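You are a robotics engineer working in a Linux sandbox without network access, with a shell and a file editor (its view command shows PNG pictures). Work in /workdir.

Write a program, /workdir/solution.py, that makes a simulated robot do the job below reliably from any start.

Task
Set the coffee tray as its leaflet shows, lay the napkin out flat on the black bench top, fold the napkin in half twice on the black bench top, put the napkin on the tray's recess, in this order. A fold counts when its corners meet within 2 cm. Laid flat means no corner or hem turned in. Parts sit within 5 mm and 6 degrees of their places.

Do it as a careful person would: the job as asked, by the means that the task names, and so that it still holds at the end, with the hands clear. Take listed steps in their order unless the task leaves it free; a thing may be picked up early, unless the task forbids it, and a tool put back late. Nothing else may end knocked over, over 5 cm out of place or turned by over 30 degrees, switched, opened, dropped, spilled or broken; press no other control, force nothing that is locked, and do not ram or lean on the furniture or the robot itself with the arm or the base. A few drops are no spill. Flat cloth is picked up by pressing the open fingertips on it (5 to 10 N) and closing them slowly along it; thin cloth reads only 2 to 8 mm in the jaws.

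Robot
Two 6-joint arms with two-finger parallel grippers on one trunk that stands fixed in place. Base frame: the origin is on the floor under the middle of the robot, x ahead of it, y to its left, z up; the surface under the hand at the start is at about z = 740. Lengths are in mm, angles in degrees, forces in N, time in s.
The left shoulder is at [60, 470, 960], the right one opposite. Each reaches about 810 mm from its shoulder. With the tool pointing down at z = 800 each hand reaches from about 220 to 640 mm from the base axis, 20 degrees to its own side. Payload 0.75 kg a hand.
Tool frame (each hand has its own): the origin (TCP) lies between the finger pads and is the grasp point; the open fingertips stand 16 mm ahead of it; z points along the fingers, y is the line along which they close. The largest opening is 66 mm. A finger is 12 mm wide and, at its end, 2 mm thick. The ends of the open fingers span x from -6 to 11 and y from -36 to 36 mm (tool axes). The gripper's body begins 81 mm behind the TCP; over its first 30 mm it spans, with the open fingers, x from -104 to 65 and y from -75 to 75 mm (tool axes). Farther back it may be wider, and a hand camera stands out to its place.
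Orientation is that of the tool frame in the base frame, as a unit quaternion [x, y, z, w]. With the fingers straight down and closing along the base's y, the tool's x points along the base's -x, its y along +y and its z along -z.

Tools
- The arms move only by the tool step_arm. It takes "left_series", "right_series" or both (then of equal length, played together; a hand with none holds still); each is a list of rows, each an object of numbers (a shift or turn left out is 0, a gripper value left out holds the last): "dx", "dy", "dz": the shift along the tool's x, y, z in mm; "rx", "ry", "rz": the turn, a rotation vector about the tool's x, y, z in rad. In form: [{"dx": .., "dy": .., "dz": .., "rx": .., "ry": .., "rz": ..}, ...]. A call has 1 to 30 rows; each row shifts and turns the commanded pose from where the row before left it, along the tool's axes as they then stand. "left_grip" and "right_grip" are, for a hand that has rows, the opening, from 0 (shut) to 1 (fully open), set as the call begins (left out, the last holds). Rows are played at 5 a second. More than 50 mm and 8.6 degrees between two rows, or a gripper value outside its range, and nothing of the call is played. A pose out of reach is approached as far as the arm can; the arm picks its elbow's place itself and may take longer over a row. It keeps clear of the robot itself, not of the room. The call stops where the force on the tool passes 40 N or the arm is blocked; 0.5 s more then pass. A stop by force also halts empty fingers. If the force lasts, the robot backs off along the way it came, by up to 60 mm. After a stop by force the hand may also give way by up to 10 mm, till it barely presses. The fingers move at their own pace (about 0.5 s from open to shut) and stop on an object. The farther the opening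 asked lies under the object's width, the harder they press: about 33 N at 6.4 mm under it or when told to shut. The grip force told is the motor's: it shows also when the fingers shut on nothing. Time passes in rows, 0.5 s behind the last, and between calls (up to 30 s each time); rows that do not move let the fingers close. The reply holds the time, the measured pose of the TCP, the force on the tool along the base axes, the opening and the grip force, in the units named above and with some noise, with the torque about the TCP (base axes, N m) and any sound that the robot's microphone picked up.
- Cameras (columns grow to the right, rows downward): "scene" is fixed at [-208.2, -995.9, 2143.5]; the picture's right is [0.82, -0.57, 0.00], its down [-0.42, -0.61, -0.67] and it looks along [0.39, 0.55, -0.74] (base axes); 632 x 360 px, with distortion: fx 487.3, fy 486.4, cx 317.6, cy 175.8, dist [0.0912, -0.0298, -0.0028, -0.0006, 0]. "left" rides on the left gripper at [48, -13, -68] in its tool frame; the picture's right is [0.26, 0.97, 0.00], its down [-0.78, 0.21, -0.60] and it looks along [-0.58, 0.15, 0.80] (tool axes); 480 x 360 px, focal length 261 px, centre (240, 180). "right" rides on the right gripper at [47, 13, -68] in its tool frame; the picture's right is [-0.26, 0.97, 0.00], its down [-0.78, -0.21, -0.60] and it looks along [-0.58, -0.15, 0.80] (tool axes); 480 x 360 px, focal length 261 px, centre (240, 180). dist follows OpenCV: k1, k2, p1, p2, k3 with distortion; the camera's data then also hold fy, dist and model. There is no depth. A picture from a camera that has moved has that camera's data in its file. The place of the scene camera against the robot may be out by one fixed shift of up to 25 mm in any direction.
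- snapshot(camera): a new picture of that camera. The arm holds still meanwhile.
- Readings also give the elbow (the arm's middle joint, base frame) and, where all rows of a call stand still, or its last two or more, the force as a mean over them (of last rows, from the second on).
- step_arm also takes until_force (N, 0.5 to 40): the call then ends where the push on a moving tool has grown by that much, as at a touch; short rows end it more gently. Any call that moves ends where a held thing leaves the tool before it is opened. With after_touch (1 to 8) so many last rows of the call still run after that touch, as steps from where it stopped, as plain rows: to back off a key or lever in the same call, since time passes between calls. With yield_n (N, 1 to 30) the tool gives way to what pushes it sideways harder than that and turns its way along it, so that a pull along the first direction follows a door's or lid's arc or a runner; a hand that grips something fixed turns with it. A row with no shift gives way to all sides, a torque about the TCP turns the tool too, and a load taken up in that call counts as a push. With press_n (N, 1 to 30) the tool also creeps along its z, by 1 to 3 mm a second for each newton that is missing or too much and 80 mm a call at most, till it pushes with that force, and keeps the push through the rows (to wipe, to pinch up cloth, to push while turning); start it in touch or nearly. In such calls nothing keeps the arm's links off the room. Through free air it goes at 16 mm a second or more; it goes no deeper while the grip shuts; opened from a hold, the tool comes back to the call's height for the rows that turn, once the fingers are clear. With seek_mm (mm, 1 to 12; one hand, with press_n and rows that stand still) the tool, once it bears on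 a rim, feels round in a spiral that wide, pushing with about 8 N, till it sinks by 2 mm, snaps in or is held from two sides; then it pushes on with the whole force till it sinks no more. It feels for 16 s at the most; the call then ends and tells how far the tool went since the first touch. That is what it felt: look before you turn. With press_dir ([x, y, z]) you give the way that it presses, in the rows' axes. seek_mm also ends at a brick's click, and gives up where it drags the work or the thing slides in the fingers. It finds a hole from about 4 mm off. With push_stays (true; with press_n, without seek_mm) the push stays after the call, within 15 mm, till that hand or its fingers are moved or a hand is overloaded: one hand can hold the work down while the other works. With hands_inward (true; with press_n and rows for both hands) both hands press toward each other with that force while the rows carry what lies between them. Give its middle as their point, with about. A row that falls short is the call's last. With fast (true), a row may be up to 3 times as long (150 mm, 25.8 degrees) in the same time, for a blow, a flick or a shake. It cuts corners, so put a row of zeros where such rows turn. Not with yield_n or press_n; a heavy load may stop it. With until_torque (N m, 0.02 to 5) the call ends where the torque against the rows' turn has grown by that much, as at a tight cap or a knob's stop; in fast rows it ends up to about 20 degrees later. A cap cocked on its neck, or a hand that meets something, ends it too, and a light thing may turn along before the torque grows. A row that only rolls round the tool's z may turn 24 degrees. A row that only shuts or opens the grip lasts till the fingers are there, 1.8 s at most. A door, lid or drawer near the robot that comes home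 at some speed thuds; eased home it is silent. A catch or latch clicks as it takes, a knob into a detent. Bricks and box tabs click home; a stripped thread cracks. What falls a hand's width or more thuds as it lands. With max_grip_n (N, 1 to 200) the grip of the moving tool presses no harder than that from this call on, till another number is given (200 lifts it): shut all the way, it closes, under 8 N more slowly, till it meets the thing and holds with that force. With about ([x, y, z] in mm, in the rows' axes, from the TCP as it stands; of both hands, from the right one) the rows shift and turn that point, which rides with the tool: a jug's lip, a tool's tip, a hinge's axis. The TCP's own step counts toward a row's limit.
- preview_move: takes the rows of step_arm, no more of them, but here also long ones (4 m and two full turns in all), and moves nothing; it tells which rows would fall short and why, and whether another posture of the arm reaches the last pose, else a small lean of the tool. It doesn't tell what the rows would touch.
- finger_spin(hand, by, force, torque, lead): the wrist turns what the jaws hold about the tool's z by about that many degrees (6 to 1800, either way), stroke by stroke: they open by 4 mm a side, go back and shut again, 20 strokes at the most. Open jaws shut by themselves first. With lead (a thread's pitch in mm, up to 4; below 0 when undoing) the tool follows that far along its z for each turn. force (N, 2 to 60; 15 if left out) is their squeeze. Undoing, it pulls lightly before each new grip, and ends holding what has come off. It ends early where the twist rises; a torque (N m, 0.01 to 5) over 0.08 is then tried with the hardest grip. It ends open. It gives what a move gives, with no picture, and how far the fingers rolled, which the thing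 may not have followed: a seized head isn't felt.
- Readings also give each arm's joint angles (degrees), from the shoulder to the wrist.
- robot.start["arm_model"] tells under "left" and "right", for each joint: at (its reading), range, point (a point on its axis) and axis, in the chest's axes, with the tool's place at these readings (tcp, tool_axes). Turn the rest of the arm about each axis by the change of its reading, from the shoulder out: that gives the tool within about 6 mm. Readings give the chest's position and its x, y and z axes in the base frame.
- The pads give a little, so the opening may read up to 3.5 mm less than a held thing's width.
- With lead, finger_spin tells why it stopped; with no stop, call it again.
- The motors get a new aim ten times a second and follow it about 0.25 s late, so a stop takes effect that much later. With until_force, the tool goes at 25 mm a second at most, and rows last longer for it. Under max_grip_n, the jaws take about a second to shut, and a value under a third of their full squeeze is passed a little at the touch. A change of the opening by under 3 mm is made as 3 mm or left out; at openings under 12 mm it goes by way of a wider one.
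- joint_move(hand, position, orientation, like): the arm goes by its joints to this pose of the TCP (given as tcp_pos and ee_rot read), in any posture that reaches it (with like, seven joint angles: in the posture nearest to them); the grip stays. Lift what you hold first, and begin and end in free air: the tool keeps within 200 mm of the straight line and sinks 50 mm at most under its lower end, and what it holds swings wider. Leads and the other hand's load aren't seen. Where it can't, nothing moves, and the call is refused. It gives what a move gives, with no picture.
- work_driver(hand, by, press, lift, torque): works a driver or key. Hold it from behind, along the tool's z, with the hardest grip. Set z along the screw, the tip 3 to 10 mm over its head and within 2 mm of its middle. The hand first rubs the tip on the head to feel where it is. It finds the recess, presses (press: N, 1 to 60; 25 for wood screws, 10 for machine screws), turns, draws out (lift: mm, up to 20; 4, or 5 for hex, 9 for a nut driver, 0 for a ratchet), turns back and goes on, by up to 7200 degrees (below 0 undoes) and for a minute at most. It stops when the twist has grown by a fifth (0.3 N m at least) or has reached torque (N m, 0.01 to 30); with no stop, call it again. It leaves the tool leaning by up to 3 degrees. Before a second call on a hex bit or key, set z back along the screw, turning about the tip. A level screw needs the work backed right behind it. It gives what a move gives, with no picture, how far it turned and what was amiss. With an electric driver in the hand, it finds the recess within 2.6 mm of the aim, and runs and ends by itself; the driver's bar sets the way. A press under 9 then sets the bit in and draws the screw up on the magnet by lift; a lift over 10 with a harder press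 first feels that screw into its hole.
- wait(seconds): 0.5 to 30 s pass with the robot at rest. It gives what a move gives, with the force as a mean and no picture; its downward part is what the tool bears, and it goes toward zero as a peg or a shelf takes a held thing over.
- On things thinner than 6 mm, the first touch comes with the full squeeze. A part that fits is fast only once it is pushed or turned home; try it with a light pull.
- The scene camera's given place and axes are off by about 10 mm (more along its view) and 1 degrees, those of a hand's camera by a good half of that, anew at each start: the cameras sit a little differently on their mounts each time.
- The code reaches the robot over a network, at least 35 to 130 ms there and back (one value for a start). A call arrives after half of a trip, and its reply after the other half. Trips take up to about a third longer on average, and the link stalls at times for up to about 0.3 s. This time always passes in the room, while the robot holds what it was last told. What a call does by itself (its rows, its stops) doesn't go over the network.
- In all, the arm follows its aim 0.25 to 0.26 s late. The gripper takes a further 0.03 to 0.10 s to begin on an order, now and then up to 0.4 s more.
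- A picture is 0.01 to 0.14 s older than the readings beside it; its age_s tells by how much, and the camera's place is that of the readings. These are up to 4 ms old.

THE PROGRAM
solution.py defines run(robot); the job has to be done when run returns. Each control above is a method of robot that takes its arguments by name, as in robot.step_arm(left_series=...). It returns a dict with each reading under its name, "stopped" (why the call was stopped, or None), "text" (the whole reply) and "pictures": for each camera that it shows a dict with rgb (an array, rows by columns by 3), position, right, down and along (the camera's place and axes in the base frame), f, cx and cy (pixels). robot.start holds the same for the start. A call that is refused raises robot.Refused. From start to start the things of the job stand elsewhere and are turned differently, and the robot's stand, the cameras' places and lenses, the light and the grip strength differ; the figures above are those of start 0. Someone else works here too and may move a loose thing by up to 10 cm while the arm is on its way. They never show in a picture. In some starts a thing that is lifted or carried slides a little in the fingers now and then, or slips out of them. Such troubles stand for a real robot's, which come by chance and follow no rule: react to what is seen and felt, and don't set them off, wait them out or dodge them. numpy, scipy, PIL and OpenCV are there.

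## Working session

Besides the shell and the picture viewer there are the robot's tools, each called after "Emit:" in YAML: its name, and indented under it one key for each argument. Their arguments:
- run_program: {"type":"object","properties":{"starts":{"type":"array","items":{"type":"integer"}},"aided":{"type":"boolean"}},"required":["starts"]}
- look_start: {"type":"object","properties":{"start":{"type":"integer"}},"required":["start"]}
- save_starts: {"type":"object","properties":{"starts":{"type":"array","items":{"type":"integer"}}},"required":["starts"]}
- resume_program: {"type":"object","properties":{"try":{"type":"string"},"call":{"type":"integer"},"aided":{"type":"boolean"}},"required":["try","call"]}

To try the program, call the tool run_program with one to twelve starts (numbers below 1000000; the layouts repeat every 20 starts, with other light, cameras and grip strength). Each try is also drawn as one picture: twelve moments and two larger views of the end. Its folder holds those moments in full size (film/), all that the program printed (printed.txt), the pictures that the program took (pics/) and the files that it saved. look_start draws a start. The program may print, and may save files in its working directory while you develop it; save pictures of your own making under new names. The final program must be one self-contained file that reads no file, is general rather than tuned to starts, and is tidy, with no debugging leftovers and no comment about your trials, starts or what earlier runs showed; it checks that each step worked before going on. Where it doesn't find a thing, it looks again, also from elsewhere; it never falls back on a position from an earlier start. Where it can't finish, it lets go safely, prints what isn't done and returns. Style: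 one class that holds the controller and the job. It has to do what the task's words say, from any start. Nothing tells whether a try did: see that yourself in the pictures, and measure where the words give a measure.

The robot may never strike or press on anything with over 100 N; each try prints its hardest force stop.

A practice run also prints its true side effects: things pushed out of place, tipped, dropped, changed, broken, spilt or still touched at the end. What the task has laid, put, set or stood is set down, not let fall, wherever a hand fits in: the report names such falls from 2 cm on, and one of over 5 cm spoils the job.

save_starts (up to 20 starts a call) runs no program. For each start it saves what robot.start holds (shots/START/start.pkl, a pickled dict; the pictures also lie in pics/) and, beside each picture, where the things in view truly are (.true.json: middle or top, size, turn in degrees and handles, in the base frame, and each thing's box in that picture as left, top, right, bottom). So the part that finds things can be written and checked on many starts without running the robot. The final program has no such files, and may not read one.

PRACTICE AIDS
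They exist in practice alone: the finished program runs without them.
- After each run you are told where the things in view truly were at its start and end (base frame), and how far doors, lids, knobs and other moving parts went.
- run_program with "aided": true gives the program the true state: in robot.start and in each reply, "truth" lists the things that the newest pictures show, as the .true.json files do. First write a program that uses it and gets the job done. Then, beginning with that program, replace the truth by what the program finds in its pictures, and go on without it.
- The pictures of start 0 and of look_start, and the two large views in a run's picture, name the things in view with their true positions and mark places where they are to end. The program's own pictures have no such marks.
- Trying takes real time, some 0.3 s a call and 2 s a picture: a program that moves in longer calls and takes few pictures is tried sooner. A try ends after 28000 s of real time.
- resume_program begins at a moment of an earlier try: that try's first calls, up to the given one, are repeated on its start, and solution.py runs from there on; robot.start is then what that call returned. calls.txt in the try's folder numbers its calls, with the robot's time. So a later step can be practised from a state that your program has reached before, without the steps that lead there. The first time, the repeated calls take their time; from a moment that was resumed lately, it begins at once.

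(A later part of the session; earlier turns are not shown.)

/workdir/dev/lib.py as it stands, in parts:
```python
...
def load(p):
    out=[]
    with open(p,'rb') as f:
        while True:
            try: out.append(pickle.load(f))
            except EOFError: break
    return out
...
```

```bash
cd /workdir; cat exp/common.py; cat exp/r7.py; cat dev/build.py dev/lg.sh dev/sv.py dev/cy.py; cat exp/k1.py
```

```text
class X:
    def __init__(s,J,robot): s.J=J; s.robot=robot; s.ty=round((J.estimate[35]+72)/100)*100-72
    def W(s,p):
        "truth -> calibrated world"
        return s.J.on_tray(np.array(p,float)-[460,s.ty,0])
    def C(s):
        C=s.W(s.J.truth()['own_corners']); C[:,2]=740; return C
    def look(s,tag):
        J=s.J; o=J.survey_napkin(); K=J.napkin_corners(o); J.draw(tag,o,K); J.tell(tag); J.log('area',round(o.area/290**2,3)); return o
    def spread(s,a,way,roll=0,force=4,h='left'):
        J=s.J; d=direction(way); hd,R=J.pinch_pose(h,a+30*d,way+90 if abs(wrap(way+90-bearing(a-J.shoulder(h))))<90 else way-90); J.heading[h]=hd
        R=spin(roll*np.cross(d,UP))@R
        J.touch_down(h,a,R,4,force); t0=J.tip(h); f0=J.reply[h+'_ft_force']
        J.slide(h,30*d,force,gap=66,rest=2); J.log('spread',hd,t0-a,f0,J.tip(h)-a-30*d,J.reply[h+'_ft_force'])
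        J.line_to(h,J.pose(h)[0]+[0,0,50]); J.tell('spread')
    def iron(s,a,way,run,z=3,h='left',gap=0):
        J=s.J; d=direction(way); hd,R=J.pinch_pose(h,a+run*d,way+90 if abs(wrap(way+90-bearing(a-J.shoulder(h))))<90 else way-90); J.heading[h]=hd
        J.hover(h,a,R,gap,z); t0=J.tip(h); J.slide(h,run*d); J.log('iron',hd,t0-a,J.tip(h)-a-run*d,J.reply[h+'_ft_force'])
        J.line_to(h,J.pose(h)[0]+[0,0,50]); J.tell('iron')
    def fold(s,holds,way,landing,trail,half=145,pitch=30,gap=40,press=7):
        J=s.J
        for h,p in holds.items():
            ok=J.pinch(h,p,way if abs(wrap(way-bearing(p-J.shoulder(h))))<90 else way+180,gap,press)
        tips={h:J.tip(h) for h in holds}; R0={h:J.pose(h)[1] for h in holds}; m=at_height(np.mean(list(tips.values()),0),740); t=direction(trail)
        P=lambda c,z,pi:{h:(at_height(c+tips[h]-m,740+z),spin(pi*np.cross(t,UP))@R0[h]) for h in holds}
        st=[P(m,half+20,0),P(landing+t*(half+45),half+10,0)]
        J.lead({h:[w[h] for w in st] for h in holds},15); J.tell('hang'); J.peek('hang'); J.log(J.gap)
        st=[P(landing+t*(half+10),half-25,pitch/3),P(landing+t*30,10,pitch),P(landing,5,pitch)]
        J.lead({h:[w[h] for w in st] for h in holds},15,rest=2); J.tell('laid')
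        for h in holds:
            J.set_gap(h,14); p,R=J.pose(h); J.line_to(h,p-30*R[:,2]+5*UP,step=10); J.line_to(h,p-40*R[:,2]+70*UP)
        J.park('right')
    def anchor(s,h,p,force=10,gap=0):
        J=s.J; hd,R=J.pinch_pose(h,p,bearing(p-J.shoulder(h))); J.heading[h]=hd; J.touch_down(h,p,R,gap,force)
    def wipe(s,a,b,force=4,gap=44,h='left',auto=False,turn_=0):
        J=s.J; way=bearing(b-a)+turn_; way=way if abs(wrap(way-bearing(a-J.shoulder(h))))<90 else way-180
        P=[J.pinch_pose(h,p,way) for p in (a,b)]; hd,R=max([p for p in P if p],key=lambda p:p[1][2,2]); J.heading[h]=hd
        J.touch_down(h,a,R,gap,force); 
        if auto:
            J.slide(h,at_height(b-a,0),0,step=14,press_n=force,press_dir=(-R[2]).tolist()); J.command[h]=J.reading[h]; J.adrift.add(h)
        else: J.slide(h,at_height(b-a,0),force,step=14)
        J.log('wipe',round(hd),J.tip(h)-b,J.reply[h+'_ft_force'],'anchor',J.tip('right'))
        J.line_to(h,J.pose(h)[0]+[0,0,50]); J.tell('wipe')
    def pair(s,pts,sp,v=175,**k):
        J=s.J
        return J.carry({h:[(J.on_bench(u,v-side*sp/2,z),45.0*side) for u,z in pts] for h,side in SIDE.items()},**k)
    def shake(s,vec,pattern,n):
        J=s.J; kw={}
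        for h in SIDE:
            R=J.command[h][1]; d=R.T@np.array(vec,float)
            kw[h+'_series']=[dict(dx=float(d[0]*p),dy=float(d[1]*p),dz=float(d[2]*p)) for p in pattern*n]
        t=J.reply['time_s']; J.note(s.robot.step_arm(fast=True,**kw)); J.log('shake',round(J.reply['time_s']-t,1),J.reply['stopped'],J.gap,[k for k in J.reply if 'reach' in k])
    def lay(s,tag,sp=222):
        s.pair([(200,330),(355,292)],sp); s.pair([(290,255),(45,4),(25,4)],sp); s.J.tell(tag); s.J.peek(tag,'left')
    def plough(s,a,way,run,pull=25,z=3,gap=66,turn_=0,force=4,h='left'):
        "skim from a along way, then press and drag on"
        J=s.J; d=direction(way); w=way+turn_; w=w if abs(wrap(w-bearing(a-J.shoulder(h))))<90 else w+180
        P=[J.pinch_pose(h,p,w) for p in (a,a+(run+pull)*d)]; hd,R=max([p for p in P if p],key=lambda p:p[1][2,2]); J.heading[h]=hd
        J.hover(h,a,R,gap,z); t0=J.tip(h)-a
        if run: J.line_to(h,a+run*d+z*UP-R@TIP,R,step=10,rest=1)
        t1=J.tip(h)-a-run*d
        if pull: J.bear_down(h,force,742); J.slide(h,pull*d,force,rest=1)
        J.log('plough',round(hd),t0.round(),t1.round(),(J.tip(h)-a-(run+pull)*d).round(),J.truth()['lies_open'],J.truth()['top_z'])
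        J.line_to(h,J.pose(h)[0]+[0,0,45])
    def axes_at(s,h,p,heading,least=20,pitch=0):
        J=s.J
        for t in range(least,80,2):
            R=turn('y',-pitch)@tool_axes(heading,t)
            if J.reaches(h,p-R@TIP,R,3): return R
        return None
    def grab(s,h,p,heading,least=20,gap=36,press=6):
        J=s.J; R=s.axes_at(h,p,heading,least); J.heading[h]=heading
        J.touch_down(h,p,R,gap,press); t=J.tip(h)-p
        J.set_gap(h,0,max_grip_n=7); J.set_gap(h,0,max_grip_n=200); J.log('grab',h,round(np.degrees(np.arccos(-R[2,2]))),t.round(1),J.gap[h]); return J.holds_cloth(h)
    def go(s,pts,sp,v=175,least=20,step=20,**k):
        "pts: (u,z[,pitch]); hands keep headings +-90"
        J=s.J; W={h:[] for h in SIDE}
        for u,z,*pi in pts:
            for h,side in SIDE.items():
                p=J.on_bench(u,v-side*sp/2,z)
                c=[(abs(q-(pi or [0])[0])+np.degrees(np.arccos(-R[2,2])),q,R) for q in range(-30,70,5) for R in [s.axes_at(h,p,90*side,least,q)] if R is not None]
                W[h].append((p,min(c,key=lambda c:c[0]+abs(c[1]-(pi or [0])[0])*.2)[2]))
        return J.lead(W,step,**k)
    def ungrab(s,gap=40,force=3):
        J=s.J
        for h in SIDE:
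            if force: J.bear_down(h,force,742)
            J.set_gap(h,gap)
        for h in SIDE:
            p,R=J.pose(h); J.line_to(h,p+25*UP,step=8); J.line_to(h,p+50*UP-30*R[:,2])
    def hem_grab(s,inside,side_in=12,gap=36):
        J=s.J; C=s.C(); o=np.argsort(C[:,0])[:2]; a,b=C[o[np.argsort(C[o,1])]]; d=unit(b-a); n=np.cross(d,UP)
        s.grab('right',a+side_in*d+inside*n,bearing(d),gap=gap); s.grab('left',b-side_in*d+inside*n,bearing(-d),gap=gap)
        s.sp=length(J.tip('left')-J.tip('right')); J.tell('held'); return s.sp
    def tc(s): return s.W(s.J.truth()['own_corners'])
    def uv(s,tag):
        J=s.J; o=J.on_bench(0,0); t=J.truth(); J.log(tag,(s.tc()-o).round().astype(int).tolist(),t['lies_open'],t['top_z']-740,'tips',[(J.tip(h)-o).round().astype(int).tolist() for h in('right','left')],[J.gap[h] for h in('right','left')])
    def lean_axes(s,h,p,heading):
        J=s.J; pos,R=J.leaning(h,p,heading); return pos+R@TIP,R
    def path(s,pts,heads,step=20,**k):
        "pts: list of {hand: point}"
        return s.J.lead({h:[s.lean_axes(h,p[h],heads[h]) for p in pts] for h in pts[0]},step,**k)
    def two(s,u,z,sp,v=175): return {h:s.J.on_bench(u,v-side*sp/2,z) for h,side in SIDE.items()}
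    def mid_grab(s,off=0,side_in=16,gap=36,least=0):
        J=s.J; C=s.C(); o=np.argsort(C[:,1]); a,b=C[o[:2]].mean(0),C[o[2:]].mean(0); d=unit(b-a); n=np.cross(d,UP)
        s.grab('left',b-side_in*d+off*n,bearing(-d),least,gap); s.uv('l')
        C=s.C(); a=C[o[:2]].mean(0); s.grab('right',a+side_in*d+off*n,bearing(d),least,gap); s.uv('held')
        return length(J.tip('left')-J.tip('right'))
    def miss(s,tag):
        C=s.tc(); o=np.argsort(C[:,1]); s.J.log(tag,'MISS',[(C[a]-C[b]).round().tolist() for a,b in((0,3),(1,2))])
    def off(s,gap=14):
        J=s.J
        for h in SIDE:
            if J.gap[h]<12:
                J.set_gap(h,gap); p,A=J.pose(h); J.line_to(h,p-30*A[:,2]+5*UP,step=10); J.line_to(h,p-40*A[:,2]+60*UP)
exec(open('/workdir/exp/common.py').read())
def run(robot):
    robot=Rec(robot); J,e=restore(CoffeeTrayJob,robot,'043_start0','held',259); x=X(J,robot)
    H={'right':45,'left':-45}; sp=232
    x.path([x.two(u,z,sp) for u,z in((70,60),(50,200),(-5,305))],H); x.uv('hang')
    x.path([x.two(u,z,sp) for u,z in((-5,255),(45,240))],H); x.uv('brush')
    x.path([x.two(u,z,sp) for u,z in((160,125),)],H); x.uv('half')
    for back,z in((70,70),(30,30),(0,6)):
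        C=x.tc(); C[:,2]=740; d=unit(C[0]-C[1]); n=np.cross(d,UP); m=(C[0]+C[1])/2+(21+back)*n+z*UP
        x.path([{h:m-side*sp/2*d for h,side in SIDE.items()}],H,15,rest=2); x.uv('back%d'%back)
        if back:
            for h in SIDE: J.peek('b',h)
    J.mark('laid')
    for h in SIDE: J.bear_down(h,3,743); J.set_gap(h,36)
    x.uv('open')
    for h in SIDE:
        p,A=J.pose(h); J.line_to(h,p+25*UP,step=8); J.line_to(h,p+50*UP-30*A[:,2])
    J.park('right'); x.look('f1'); x.uv('f1'); J.mark('f1'); J.look_down('left',x.C().mean(0)+[60,0,0],260,-20); J.peek('c','left')
"""build.py [experiment.py] : concatenates src into solution.py; with an experiment, appends it and records calls; 'final' strips #DEV lines"""
import sys,glob
src=''.join(open(f).read() for f in sorted(glob.glob('/workdir/src/*.py')))
arg=sys.argv[1] if len(sys.argv)>1 else None
open('/workdir/dev/job.py','w').write(src)
if arg=='final':
    open('/workdir/solution.py','w').write(''.join(l for l in src.splitlines(True) if '#DEV' not in l))
elif arg:
    pre="\nimport sys, time, pickle; sys.path.insert(0,'/workdir/dev')\nfrom lib import Rec, save, restore\nnp.set_printoptions(precision=2,suppress=True,linewidth=200)\n"
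    open('/workdir/solution.py','w').write(src+pre+open(arg).read())
# undefined names / methods
import ast,builtins,re
code=open('/workdir/solution.py').read()
if "common.py" in code: code+='\n'+open('/workdir/exp/common.py').read()
tree=ast.parse(code); known=set(dir(builtins))
for n in ast.walk(tree):
    if isinstance(n,(ast.FunctionDef,ast.ClassDef)): known.add(n.name)
    elif isinstance(n,ast.alias): known.add((n.asname or n.name).split('.')[0])
glob_=set(known)|{n.id for st in tree.body if not isinstance(st,(ast.FunctionDef,ast.ClassDef)) for n in ast.walk(st) if isinstance(n,ast.Name)}
def check(fn):
    loc={n.id for n in ast.walk(fn) if isinstance(n,ast.Name) and isinstance(n.ctx,ast.Store)}|{n.arg for n in ast.walk(fn) if isinstance(n,ast.arg)}|{n.name for n in ast.walk(fn) if isinstance(n,ast.ExceptHandler)}
    for n in ast.walk(fn):
        if isinstance(n,ast.Name) and n.id not in loc|glob_: print('UNDEFINED',n.id,'in',fn.name)
for st in tree.body:
    if isinstance(st,ast.FunctionDef): check(st)
    if isinstance(st,ast.ClassDef):
        for f in st.body:
            if isinstance(f,ast.FunctionDef): check(f)
attrs={n.attr for n in ast.walk(tree) if isinstance(n,ast.Attribute) and isinstance(n.ctx,ast.Store)}|known
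for n in ast.walk(tree):
    if isinstance(n,ast.Attribute) and isinstance(n.value,ast.Name) and n.value.id in('self','J') and n.attr not in attrs and not n.attr.startswith('__'): print('NO ATTRIBUTE',n.attr,n.lineno)
#!/bin/bash
# lg.sh RUNPREFIX [pattern] : compact logs of all starts of a run
for d in /workdir/runs/$1_*; do echo "== ${d##*_}"; grep -E "${2:-.}" $d/log.txt | grep -v calibrate | sed 's/^ *[0-9.]* //; s/  */ /g; s/\[ /[/g; s/, /,/g; s/TRUTH //; s/CHECKPOINT/CK/' | cut -c1-${W:-150}; done
"sv.py RUN cols scale tag... : per start, the survey maps made just before the given checkpoints"
import sys,glob,re,subprocess
run,cols,scale,*tags=sys.argv[1:]; F=[]
for d in sorted(glob.glob('/workdir/runs/%s_*'%run),key=lambda d:int(d.split('start')[1])):
    M=sorted(glob.glob(d+'/map_*survey*'),key=lambda m:int(re.search(r'map_(\d+)',m)[1])); log=open(d+'/log.txt').read()
    for t in tags:
        m=re.findall(r'CHECKPOINT %s call (\d+)'%t,log); n=int(m[-1]) if m else 9999
        F.append([f for f in M if int(re.search(r'map_(\d+)',f)[1])<=n][-1])
subprocess.run(['python3','/workdir/dev/mont.py',cols,scale]+F)
"cy.py RUN cols scale [starts]: per start one row of the survey maps at checkpoints c0,c1..."
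import sys,glob,re,cv2,numpy as np
run,cols,scale=sys.argv[1],int(sys.argv[2]),float(sys.argv[3]); rows=[]
for d in sorted(glob.glob('/workdir/runs/%s_*'%run),key=lambda d:int(d.split('start')[1])):
    if sys.argv[4:] and d.split('start')[1] not in sys.argv[4:]: continue
    M=sorted(glob.glob(d+'/map_*survey*'),key=lambda m:int(re.search(r'map_(\d+)',m)[1])); log=open(d+'/log.txt').read(); row=[]
    for t,n in re.findall(r'CHECKPOINT (c\d+) call (\d+)',log)[1:cols+1]:
        im=cv2.imread([f for f in M if int(re.search(r'map_(\d+)',f)[1])<=int(n)][-1])[10:430,50:500]
        im=cv2.resize(im,None,fx=scale,fy=scale,interpolation=cv2.INTER_AREA); cv2.putText(im,d.split('start')[1]+' '+t,(2,im.shape[0]-4),0,.45,(0,255,255)); row.append(im)
    if row: rows.append(np.hstack(row+[0*row[0]]*(cols-len(row))))
cv2.imwrite('/tmp/m.png',np.vstack(rows))
exec(open('/workdir/exp/common.py').read())
def run(robot):
    robot=Rec(robot); J,e=restore(CoffeeTrayJob,robot,'048_start4','cal',42); x=X(J,robot)
    o=J.survey_napkin(); K=J.napkin_corners(o)
    J.take_corner('left',max([k for k in K if k.angle<130],key=lambda k:k.tip[1]-0.3*J.corner_flaw(k)).tip); J.mark('held')
    A=tool_axes(68,52); J.swing_to('right',np.array([330,-260,960.]),A)
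    head, tail = J.on_bench(50, 58), J.on_bench(390, 335); along=unit(tail-head); way=bearing(along); st=J.tip('left')
    def go(p,w,tag):
        J.carry({'left':[(p,w)]},rest=1); x.uv(tag); J.peek(tag,'right')
    J.carry({'left':[(st+70*UP,J.heading['left'])]})
    go(at_height(0.5*(st+tail),740+420),way,'up'); go(tail+400*UP,way,'tail')
    a,b=tail+400*UP,head+30*along+12*UP
    for t in (.15,.3,.5,1): go(a+t*(b-a),way,'t%.2f'%t)
```

```bash
cd /workdir; ls runs | tail -42 | tr '\n' ' '; for r in 047 048 050; do for d in runs/${r}_*; do echo $d $(grep -o 'CHECKPOINT [a-z0-9]*' $d/log.txt | cut -d' ' -f2 | tr '\n' ' '); done; done; cat dev/mont.py; cat dev/lib.py; python3 -c "
import json;d=json.load(open('/workdir/shots/0/pics/000_scene.true.json'))
for t in (d if isinstance(d,list) else d.get('things',d)):
    if 'napkin' in str(t): print(t)
"
```

```text
035_start32 035_start35 035_start8 036_start0 037_start0 038_start0 039_start0 040_start0 041_start0 042_start0 043_start0 044_start0 045_start0 046_start0 046_start2 046_start4 046_start7 047_start0 047_start2 047_start4 047_start7 048_start13 048_start2 048_start4 048_start7 049_start4 050_start13 050_start2 050_start4 050_start5 050_start9 051_start13 051_start2 051_start4 051_start5 051_start9 052_start0 052_start13 052_start2 052_start4 052_start5 052_start9 runs/047_start0 cal diag half two flat pol
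runs/047_start2 cal diag half two flat
runs/047_start4 cal diag half two flat
runs/047_start7 cal diag half two flat pol
runs/048_start13 cal hem flat
runs/048_start2 cal hem flat
runs/048_start4 cal diag half hem flat
runs/048_start7 cal diag half two hem near flat pol
runs/050_start13 cal hem flat
runs/050_start2 cal diag half two hem near flat pol
runs/050_start4 cal hem flat
runs/050_start5 cal diag half two hem near flat
runs/050_start9 cal diag half two hem near flat pol
import sys,cv2,numpy as np
def mont(ims,cols,scale=1,out='/tmp/m.png'):
    ims=[cv2.resize(i,None,fx=scale,fy=scale,interpolation=cv2.INTER_CUBIC if scale>1 else cv2.INTER_AREA) if scale!=1 else i for i in ims]
    H=max(i.shape[0] for i in ims); W=max(i.shape[1] for i in ims)
    rows=(len(ims)+cols-1)//cols
    M=np.zeros((rows*H,cols*W,3),np.uint8)
    for k,i in enumerate(ims): M[k//cols*H:k//cols*H+i.shape[0],k%cols*W:k%cols*W+i.shape[1]]=i
    cv2.imwrite(out,M)
if __name__=='__main__':
    cols=int(sys.argv[1]); sc=float(sys.argv[2]); ims=[]
    for f in sys.argv[3:]:
        im=cv2.imread(f); cv2.putText(im,f.split('/')[-1][:-4],(3,12),0,0.4,(0,255,255),1); ims.append(im)
    mont(ims,cols,sc)
import numpy as np, pickle, time
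from scipy.spatial.transform import Rotation as Rot
class Rec:
    """wraps robot and records calls"""
    def __init__(s, robot):
        s.r=robot; s.Refused=robot.Refused; s.start=robot.start; s.f=open('log.pkl','wb'); s.n=0
        pickle.dump(('start',{},robot.start),s.f); s.f.flush()
    def __getattr__(s,name):
        fn=getattr(s.r,name)
        def call(**kw):
            rep=fn(**kw); s.n+=1
            pickle.dump((name,kw,{k:v for k,v in rep.items()}),s.f); s.f.flush()
            return rep
        return call
    def note(s,tag,**kw):
        pickle.dump(('note',dict(tag=tag,**kw),{}),s.f); s.f.flush()
def load(p):
    out=[]
    with open(p,'rb') as f:
        while True:
            try: out.append(pickle.load(f))
            except EOFError: break
    return out
DOWN=np.array([[-1,0,0],[0,1,0],[0,0,-1.]])
def Rz(d): return Rot.from_euler('z',d,degrees=True).as_matrix()
def Ry(d): return Rot.from_euler('y',d,degrees=True).as_matrix()
def Rx(d): return Rot.from_euler('x',d,degrees=True).as_matrix()
def pose(r,h): return np.array(r[h+'_tcp_pos'],float), Rot.from_quat(r[h+'_ee_rot']).as_matrix()
def rows_between(p0,R0,p1,R1,step=40,ang=7.5):
    rv=Rot.from_matrix(R0.T@R1).as_rotvec()
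    n=int(max(1,np.ceil(np.linalg.norm(p1-p0)/step),np.ceil(np.degrees(np.linalg.norm(rv))/ang)))
    rows=[];R=R0
    for i in range(n):
        d=R.T@(p1-p0)/n
        rows.append(dict(dx=d[0],dy=d[1],dz=d[2],rx=rv[0]/n,ry=rv[1]/n,rz=rv[2]/n))
        R=R@Rot.from_rotvec(rv/n).as_matrix()
    return [{k:float(v) for k,v in r.items()} for r in rows]
SG={'left':-1,'right':1}
def rx(a): c,s=np.cos(a),np.sin(a); return np.array([[1,0,0],[0,c,-s],[0,s,c]])
def ry(a): c,s=np.cos(a),np.sin(a); return np.array([[c,0,s],[0,1,0],[-s,0,c]])
def rz(a): c,s=np.cos(a),np.sin(a); return np.array([[c,-s,0],[s,c,0],[0,0,1]])
def shoulder(h): return np.array([60,-470*SG[h],960.])
def fk(h,q):
    """q: 6 joint angles in degrees"""
    s=SG[h]; q=np.radians(q)
    R=rz(s*q[0])@ry(q[1]); p=shoulder(h)+R@[60,0,300.]
    R=R@ry(q[2]); p=p+R@[0,0,300.]
    R=R@rz(s*q[3])@ry(q[4])@rz(s*q[5])
    return p+R@[0,0,200.],R
def ik(h,p,R):
    s=SG[h]; w=p-200*R[:,2]-shoulder(h)
    d=np.linalg.norm(w); L1=np.hypot(60,300); L2=300
    c=(d*d-L1*L1-L2*L2)/(2*L1*L2)
    if abs(c)>1: return None
    e=np.arccos(c); off=np.arctan2(60,300)
    hd=np.arctan2(w[1],w[0]); a=np.arctan2(np.hypot(w[0],w[1]),w[2])-np.arctan2(L2*np.sin(e),L1+L2*np.cos(e))
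    q2=a-off; q3=e+off
    M=(rz(hd)@ry(q2+q3)).T@R
    q5=np.arccos(np.clip(M[2,2],-1,1)); q4=np.arctan2(M[1,2],M[0,2]); q6=np.arctan2(M[2,1],-M[2,0])
    return np.degrees([s*hd,q2,q3,s*q4,q5,s*q6])
def q6(r,h): return np.delete(np.array(r[h+'_joint angles'],float),2)
class Arms:
    def __init__(s,robot):
        s.robot=robot; s.r=robot.start
        s.cmd={h:pose(s.r,h) for h in SG}
        s.cam={}
        for h in SG:
            p,R=pose(s.r,h); c=s.r['pictures'][h]
            s.cam[h]=(R.T@(c['position']-p),R.T@np.stack([c['right'],c['down'],c['along']],1))
    def go(s,h,p,R,grip=None,**kw):
        p=np.array(p,float)
        rows=rows_between(*s.cmd[h],p,R)
        return s.play(h,rows,p,R,grip,**kw)
    def play(s,h,rows,p,R,grip=None,**kw):
        for i in range(0,len(rows),30):
            a={h+'_series':rows[i:i+30]}
            if grip is not None: a[h+'_grip']=grip
            s.r=s.robot.step_arm(**a,**kw)
            if s.r['stopped']: print('stopped',s.r['stopped'])
        s.cmd[h]=(p,R); return s.r
    def goq(s,h,p,R,grip=None):
        p=np.array(p,float)
        q0=ik(h,*s.cmd[h]); q1=ik(h,p,R)
        if q1 is None: print('no ik',p); return None
        n=int(max(2,np.ceil(np.abs(q1-q0).max()/5)))
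        rows=[];a=s.cmd[h]
        for i in range(1,n+1):
            b=fk(h,q0+(q1-q0)*i/n); rows+=rows_between(*a,*b,step=49,ang=8.5); a=b
        return s.play(h,rows,p,R,grip)
    def snap(s,c):
        s.r=s.robot.snapshot(camera=c); return s.r['pictures'][c]
    def aim(s,h,target,dist,R):
        """tool position so that camera axis hits target at dist"""
        cp,cR=s.cam[h]
        return np.array(target,float)-dist*(R@cR[:,2])-R@cp
def tool(yaw,tilt=0,flip=False):
    return Rz(yaw)@Ry(-tilt)@DOWN@(Rz(180) if flip else np.eye(3))
def save(J,robot,tag,**extra):
    st={k:v for k,v in J.__dict__.items() if k not in('robot','reply','picture','mosaic','skins')}
    pickle.dump((st,extra),open(f'ck_{tag}.pkl','wb')); robot.note('ck',est=J.estimate,cov=J.covariance,mount=J.mount); J.log('CHECKPOINT',tag,'call',robot.n)
def restore(cls,robot,run,tag,n=0):
    J=cls.__new__(cls); st,extra=pickle.load(open(f'/workdir/runs/{run}/ck_{tag}.pkl','rb')); J.friction={h:np.zeros((2,6)) for h in SG}; J.adrift=set(); J.skins={}; J.sightings=[]; J.done=[]; J.parts={}; J.trace=[]; J.heading={}; J.__dict__.update(st); J.robot=robot; J.reply=robot.start; robot.n=n
    robot.note('ck',est=J.estimate,cov=J.covariance,mount=J.mount); return J,extra
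{'name': 'napkin', 'centre': [500.0, 206.0, 757.0], 'corners': [[453.0, 283.0, 741.0], [450.0, 119.0, 741.0], [533.0, 97.0, 742.0], [496.0, 313.0, 742.0]], 'top_z': 803.0, 'own_corners': [[496.0, 313.0, 742.0], [491.0, 222.0, 740.0], [450.0, 119.0, 741.0], [461.0, 116.0, 743.0]], 'lies_open': 0.21, 'box': [277, 143, 311, 177]}
```

```bash
cd /workdir; cat > dev/all.py <<'E'
"all.py cols scale pattern rundir... : one row per run of its maps matching pattern"
import sys,glob,re,cv2,numpy as np
cols,scale,pat=int(sys.argv[1]),float(sys.argv[2]),sys.argv[3]; rows=[]
D=[d for a in sys.argv[4:] for d in sorted(glob.glob('/workdir/runs/%s*'%a),key=lambda d:int(d.split('start')[1]))]
for d in D:
    M=sorted([m for m in glob.glob(d+'/map_*') if re.search(pat,m.split('/')[-1])],key=lambda m:int(re.search(r'map_(\d+)',m)[1])); row=[]
    for m in M[:cols]:
        im=cv2.imread(m)[10:440,50:510]
        im=cv2.resize(im,None,fx=scale,fy=scale,interpolation=cv2.INTER_AREA); cv2.putText(im,d.split('start')[1]+' '+m.split('map_')[1][:-4],(2,im.shape[0]-4),0,.4,(0,255,255)); row.append(im)
    if row: rows.append(np.hstack(row+[0*row[0]]*(cols-len(row))))
cv2.imwrite('/tmp/m.png',np.vstack(rows))
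E
python3 dev/all.py 7 0.55 survey 048_start7 048_start4 050_start2 050_start5 050_start9
```

```text
(no output)
```

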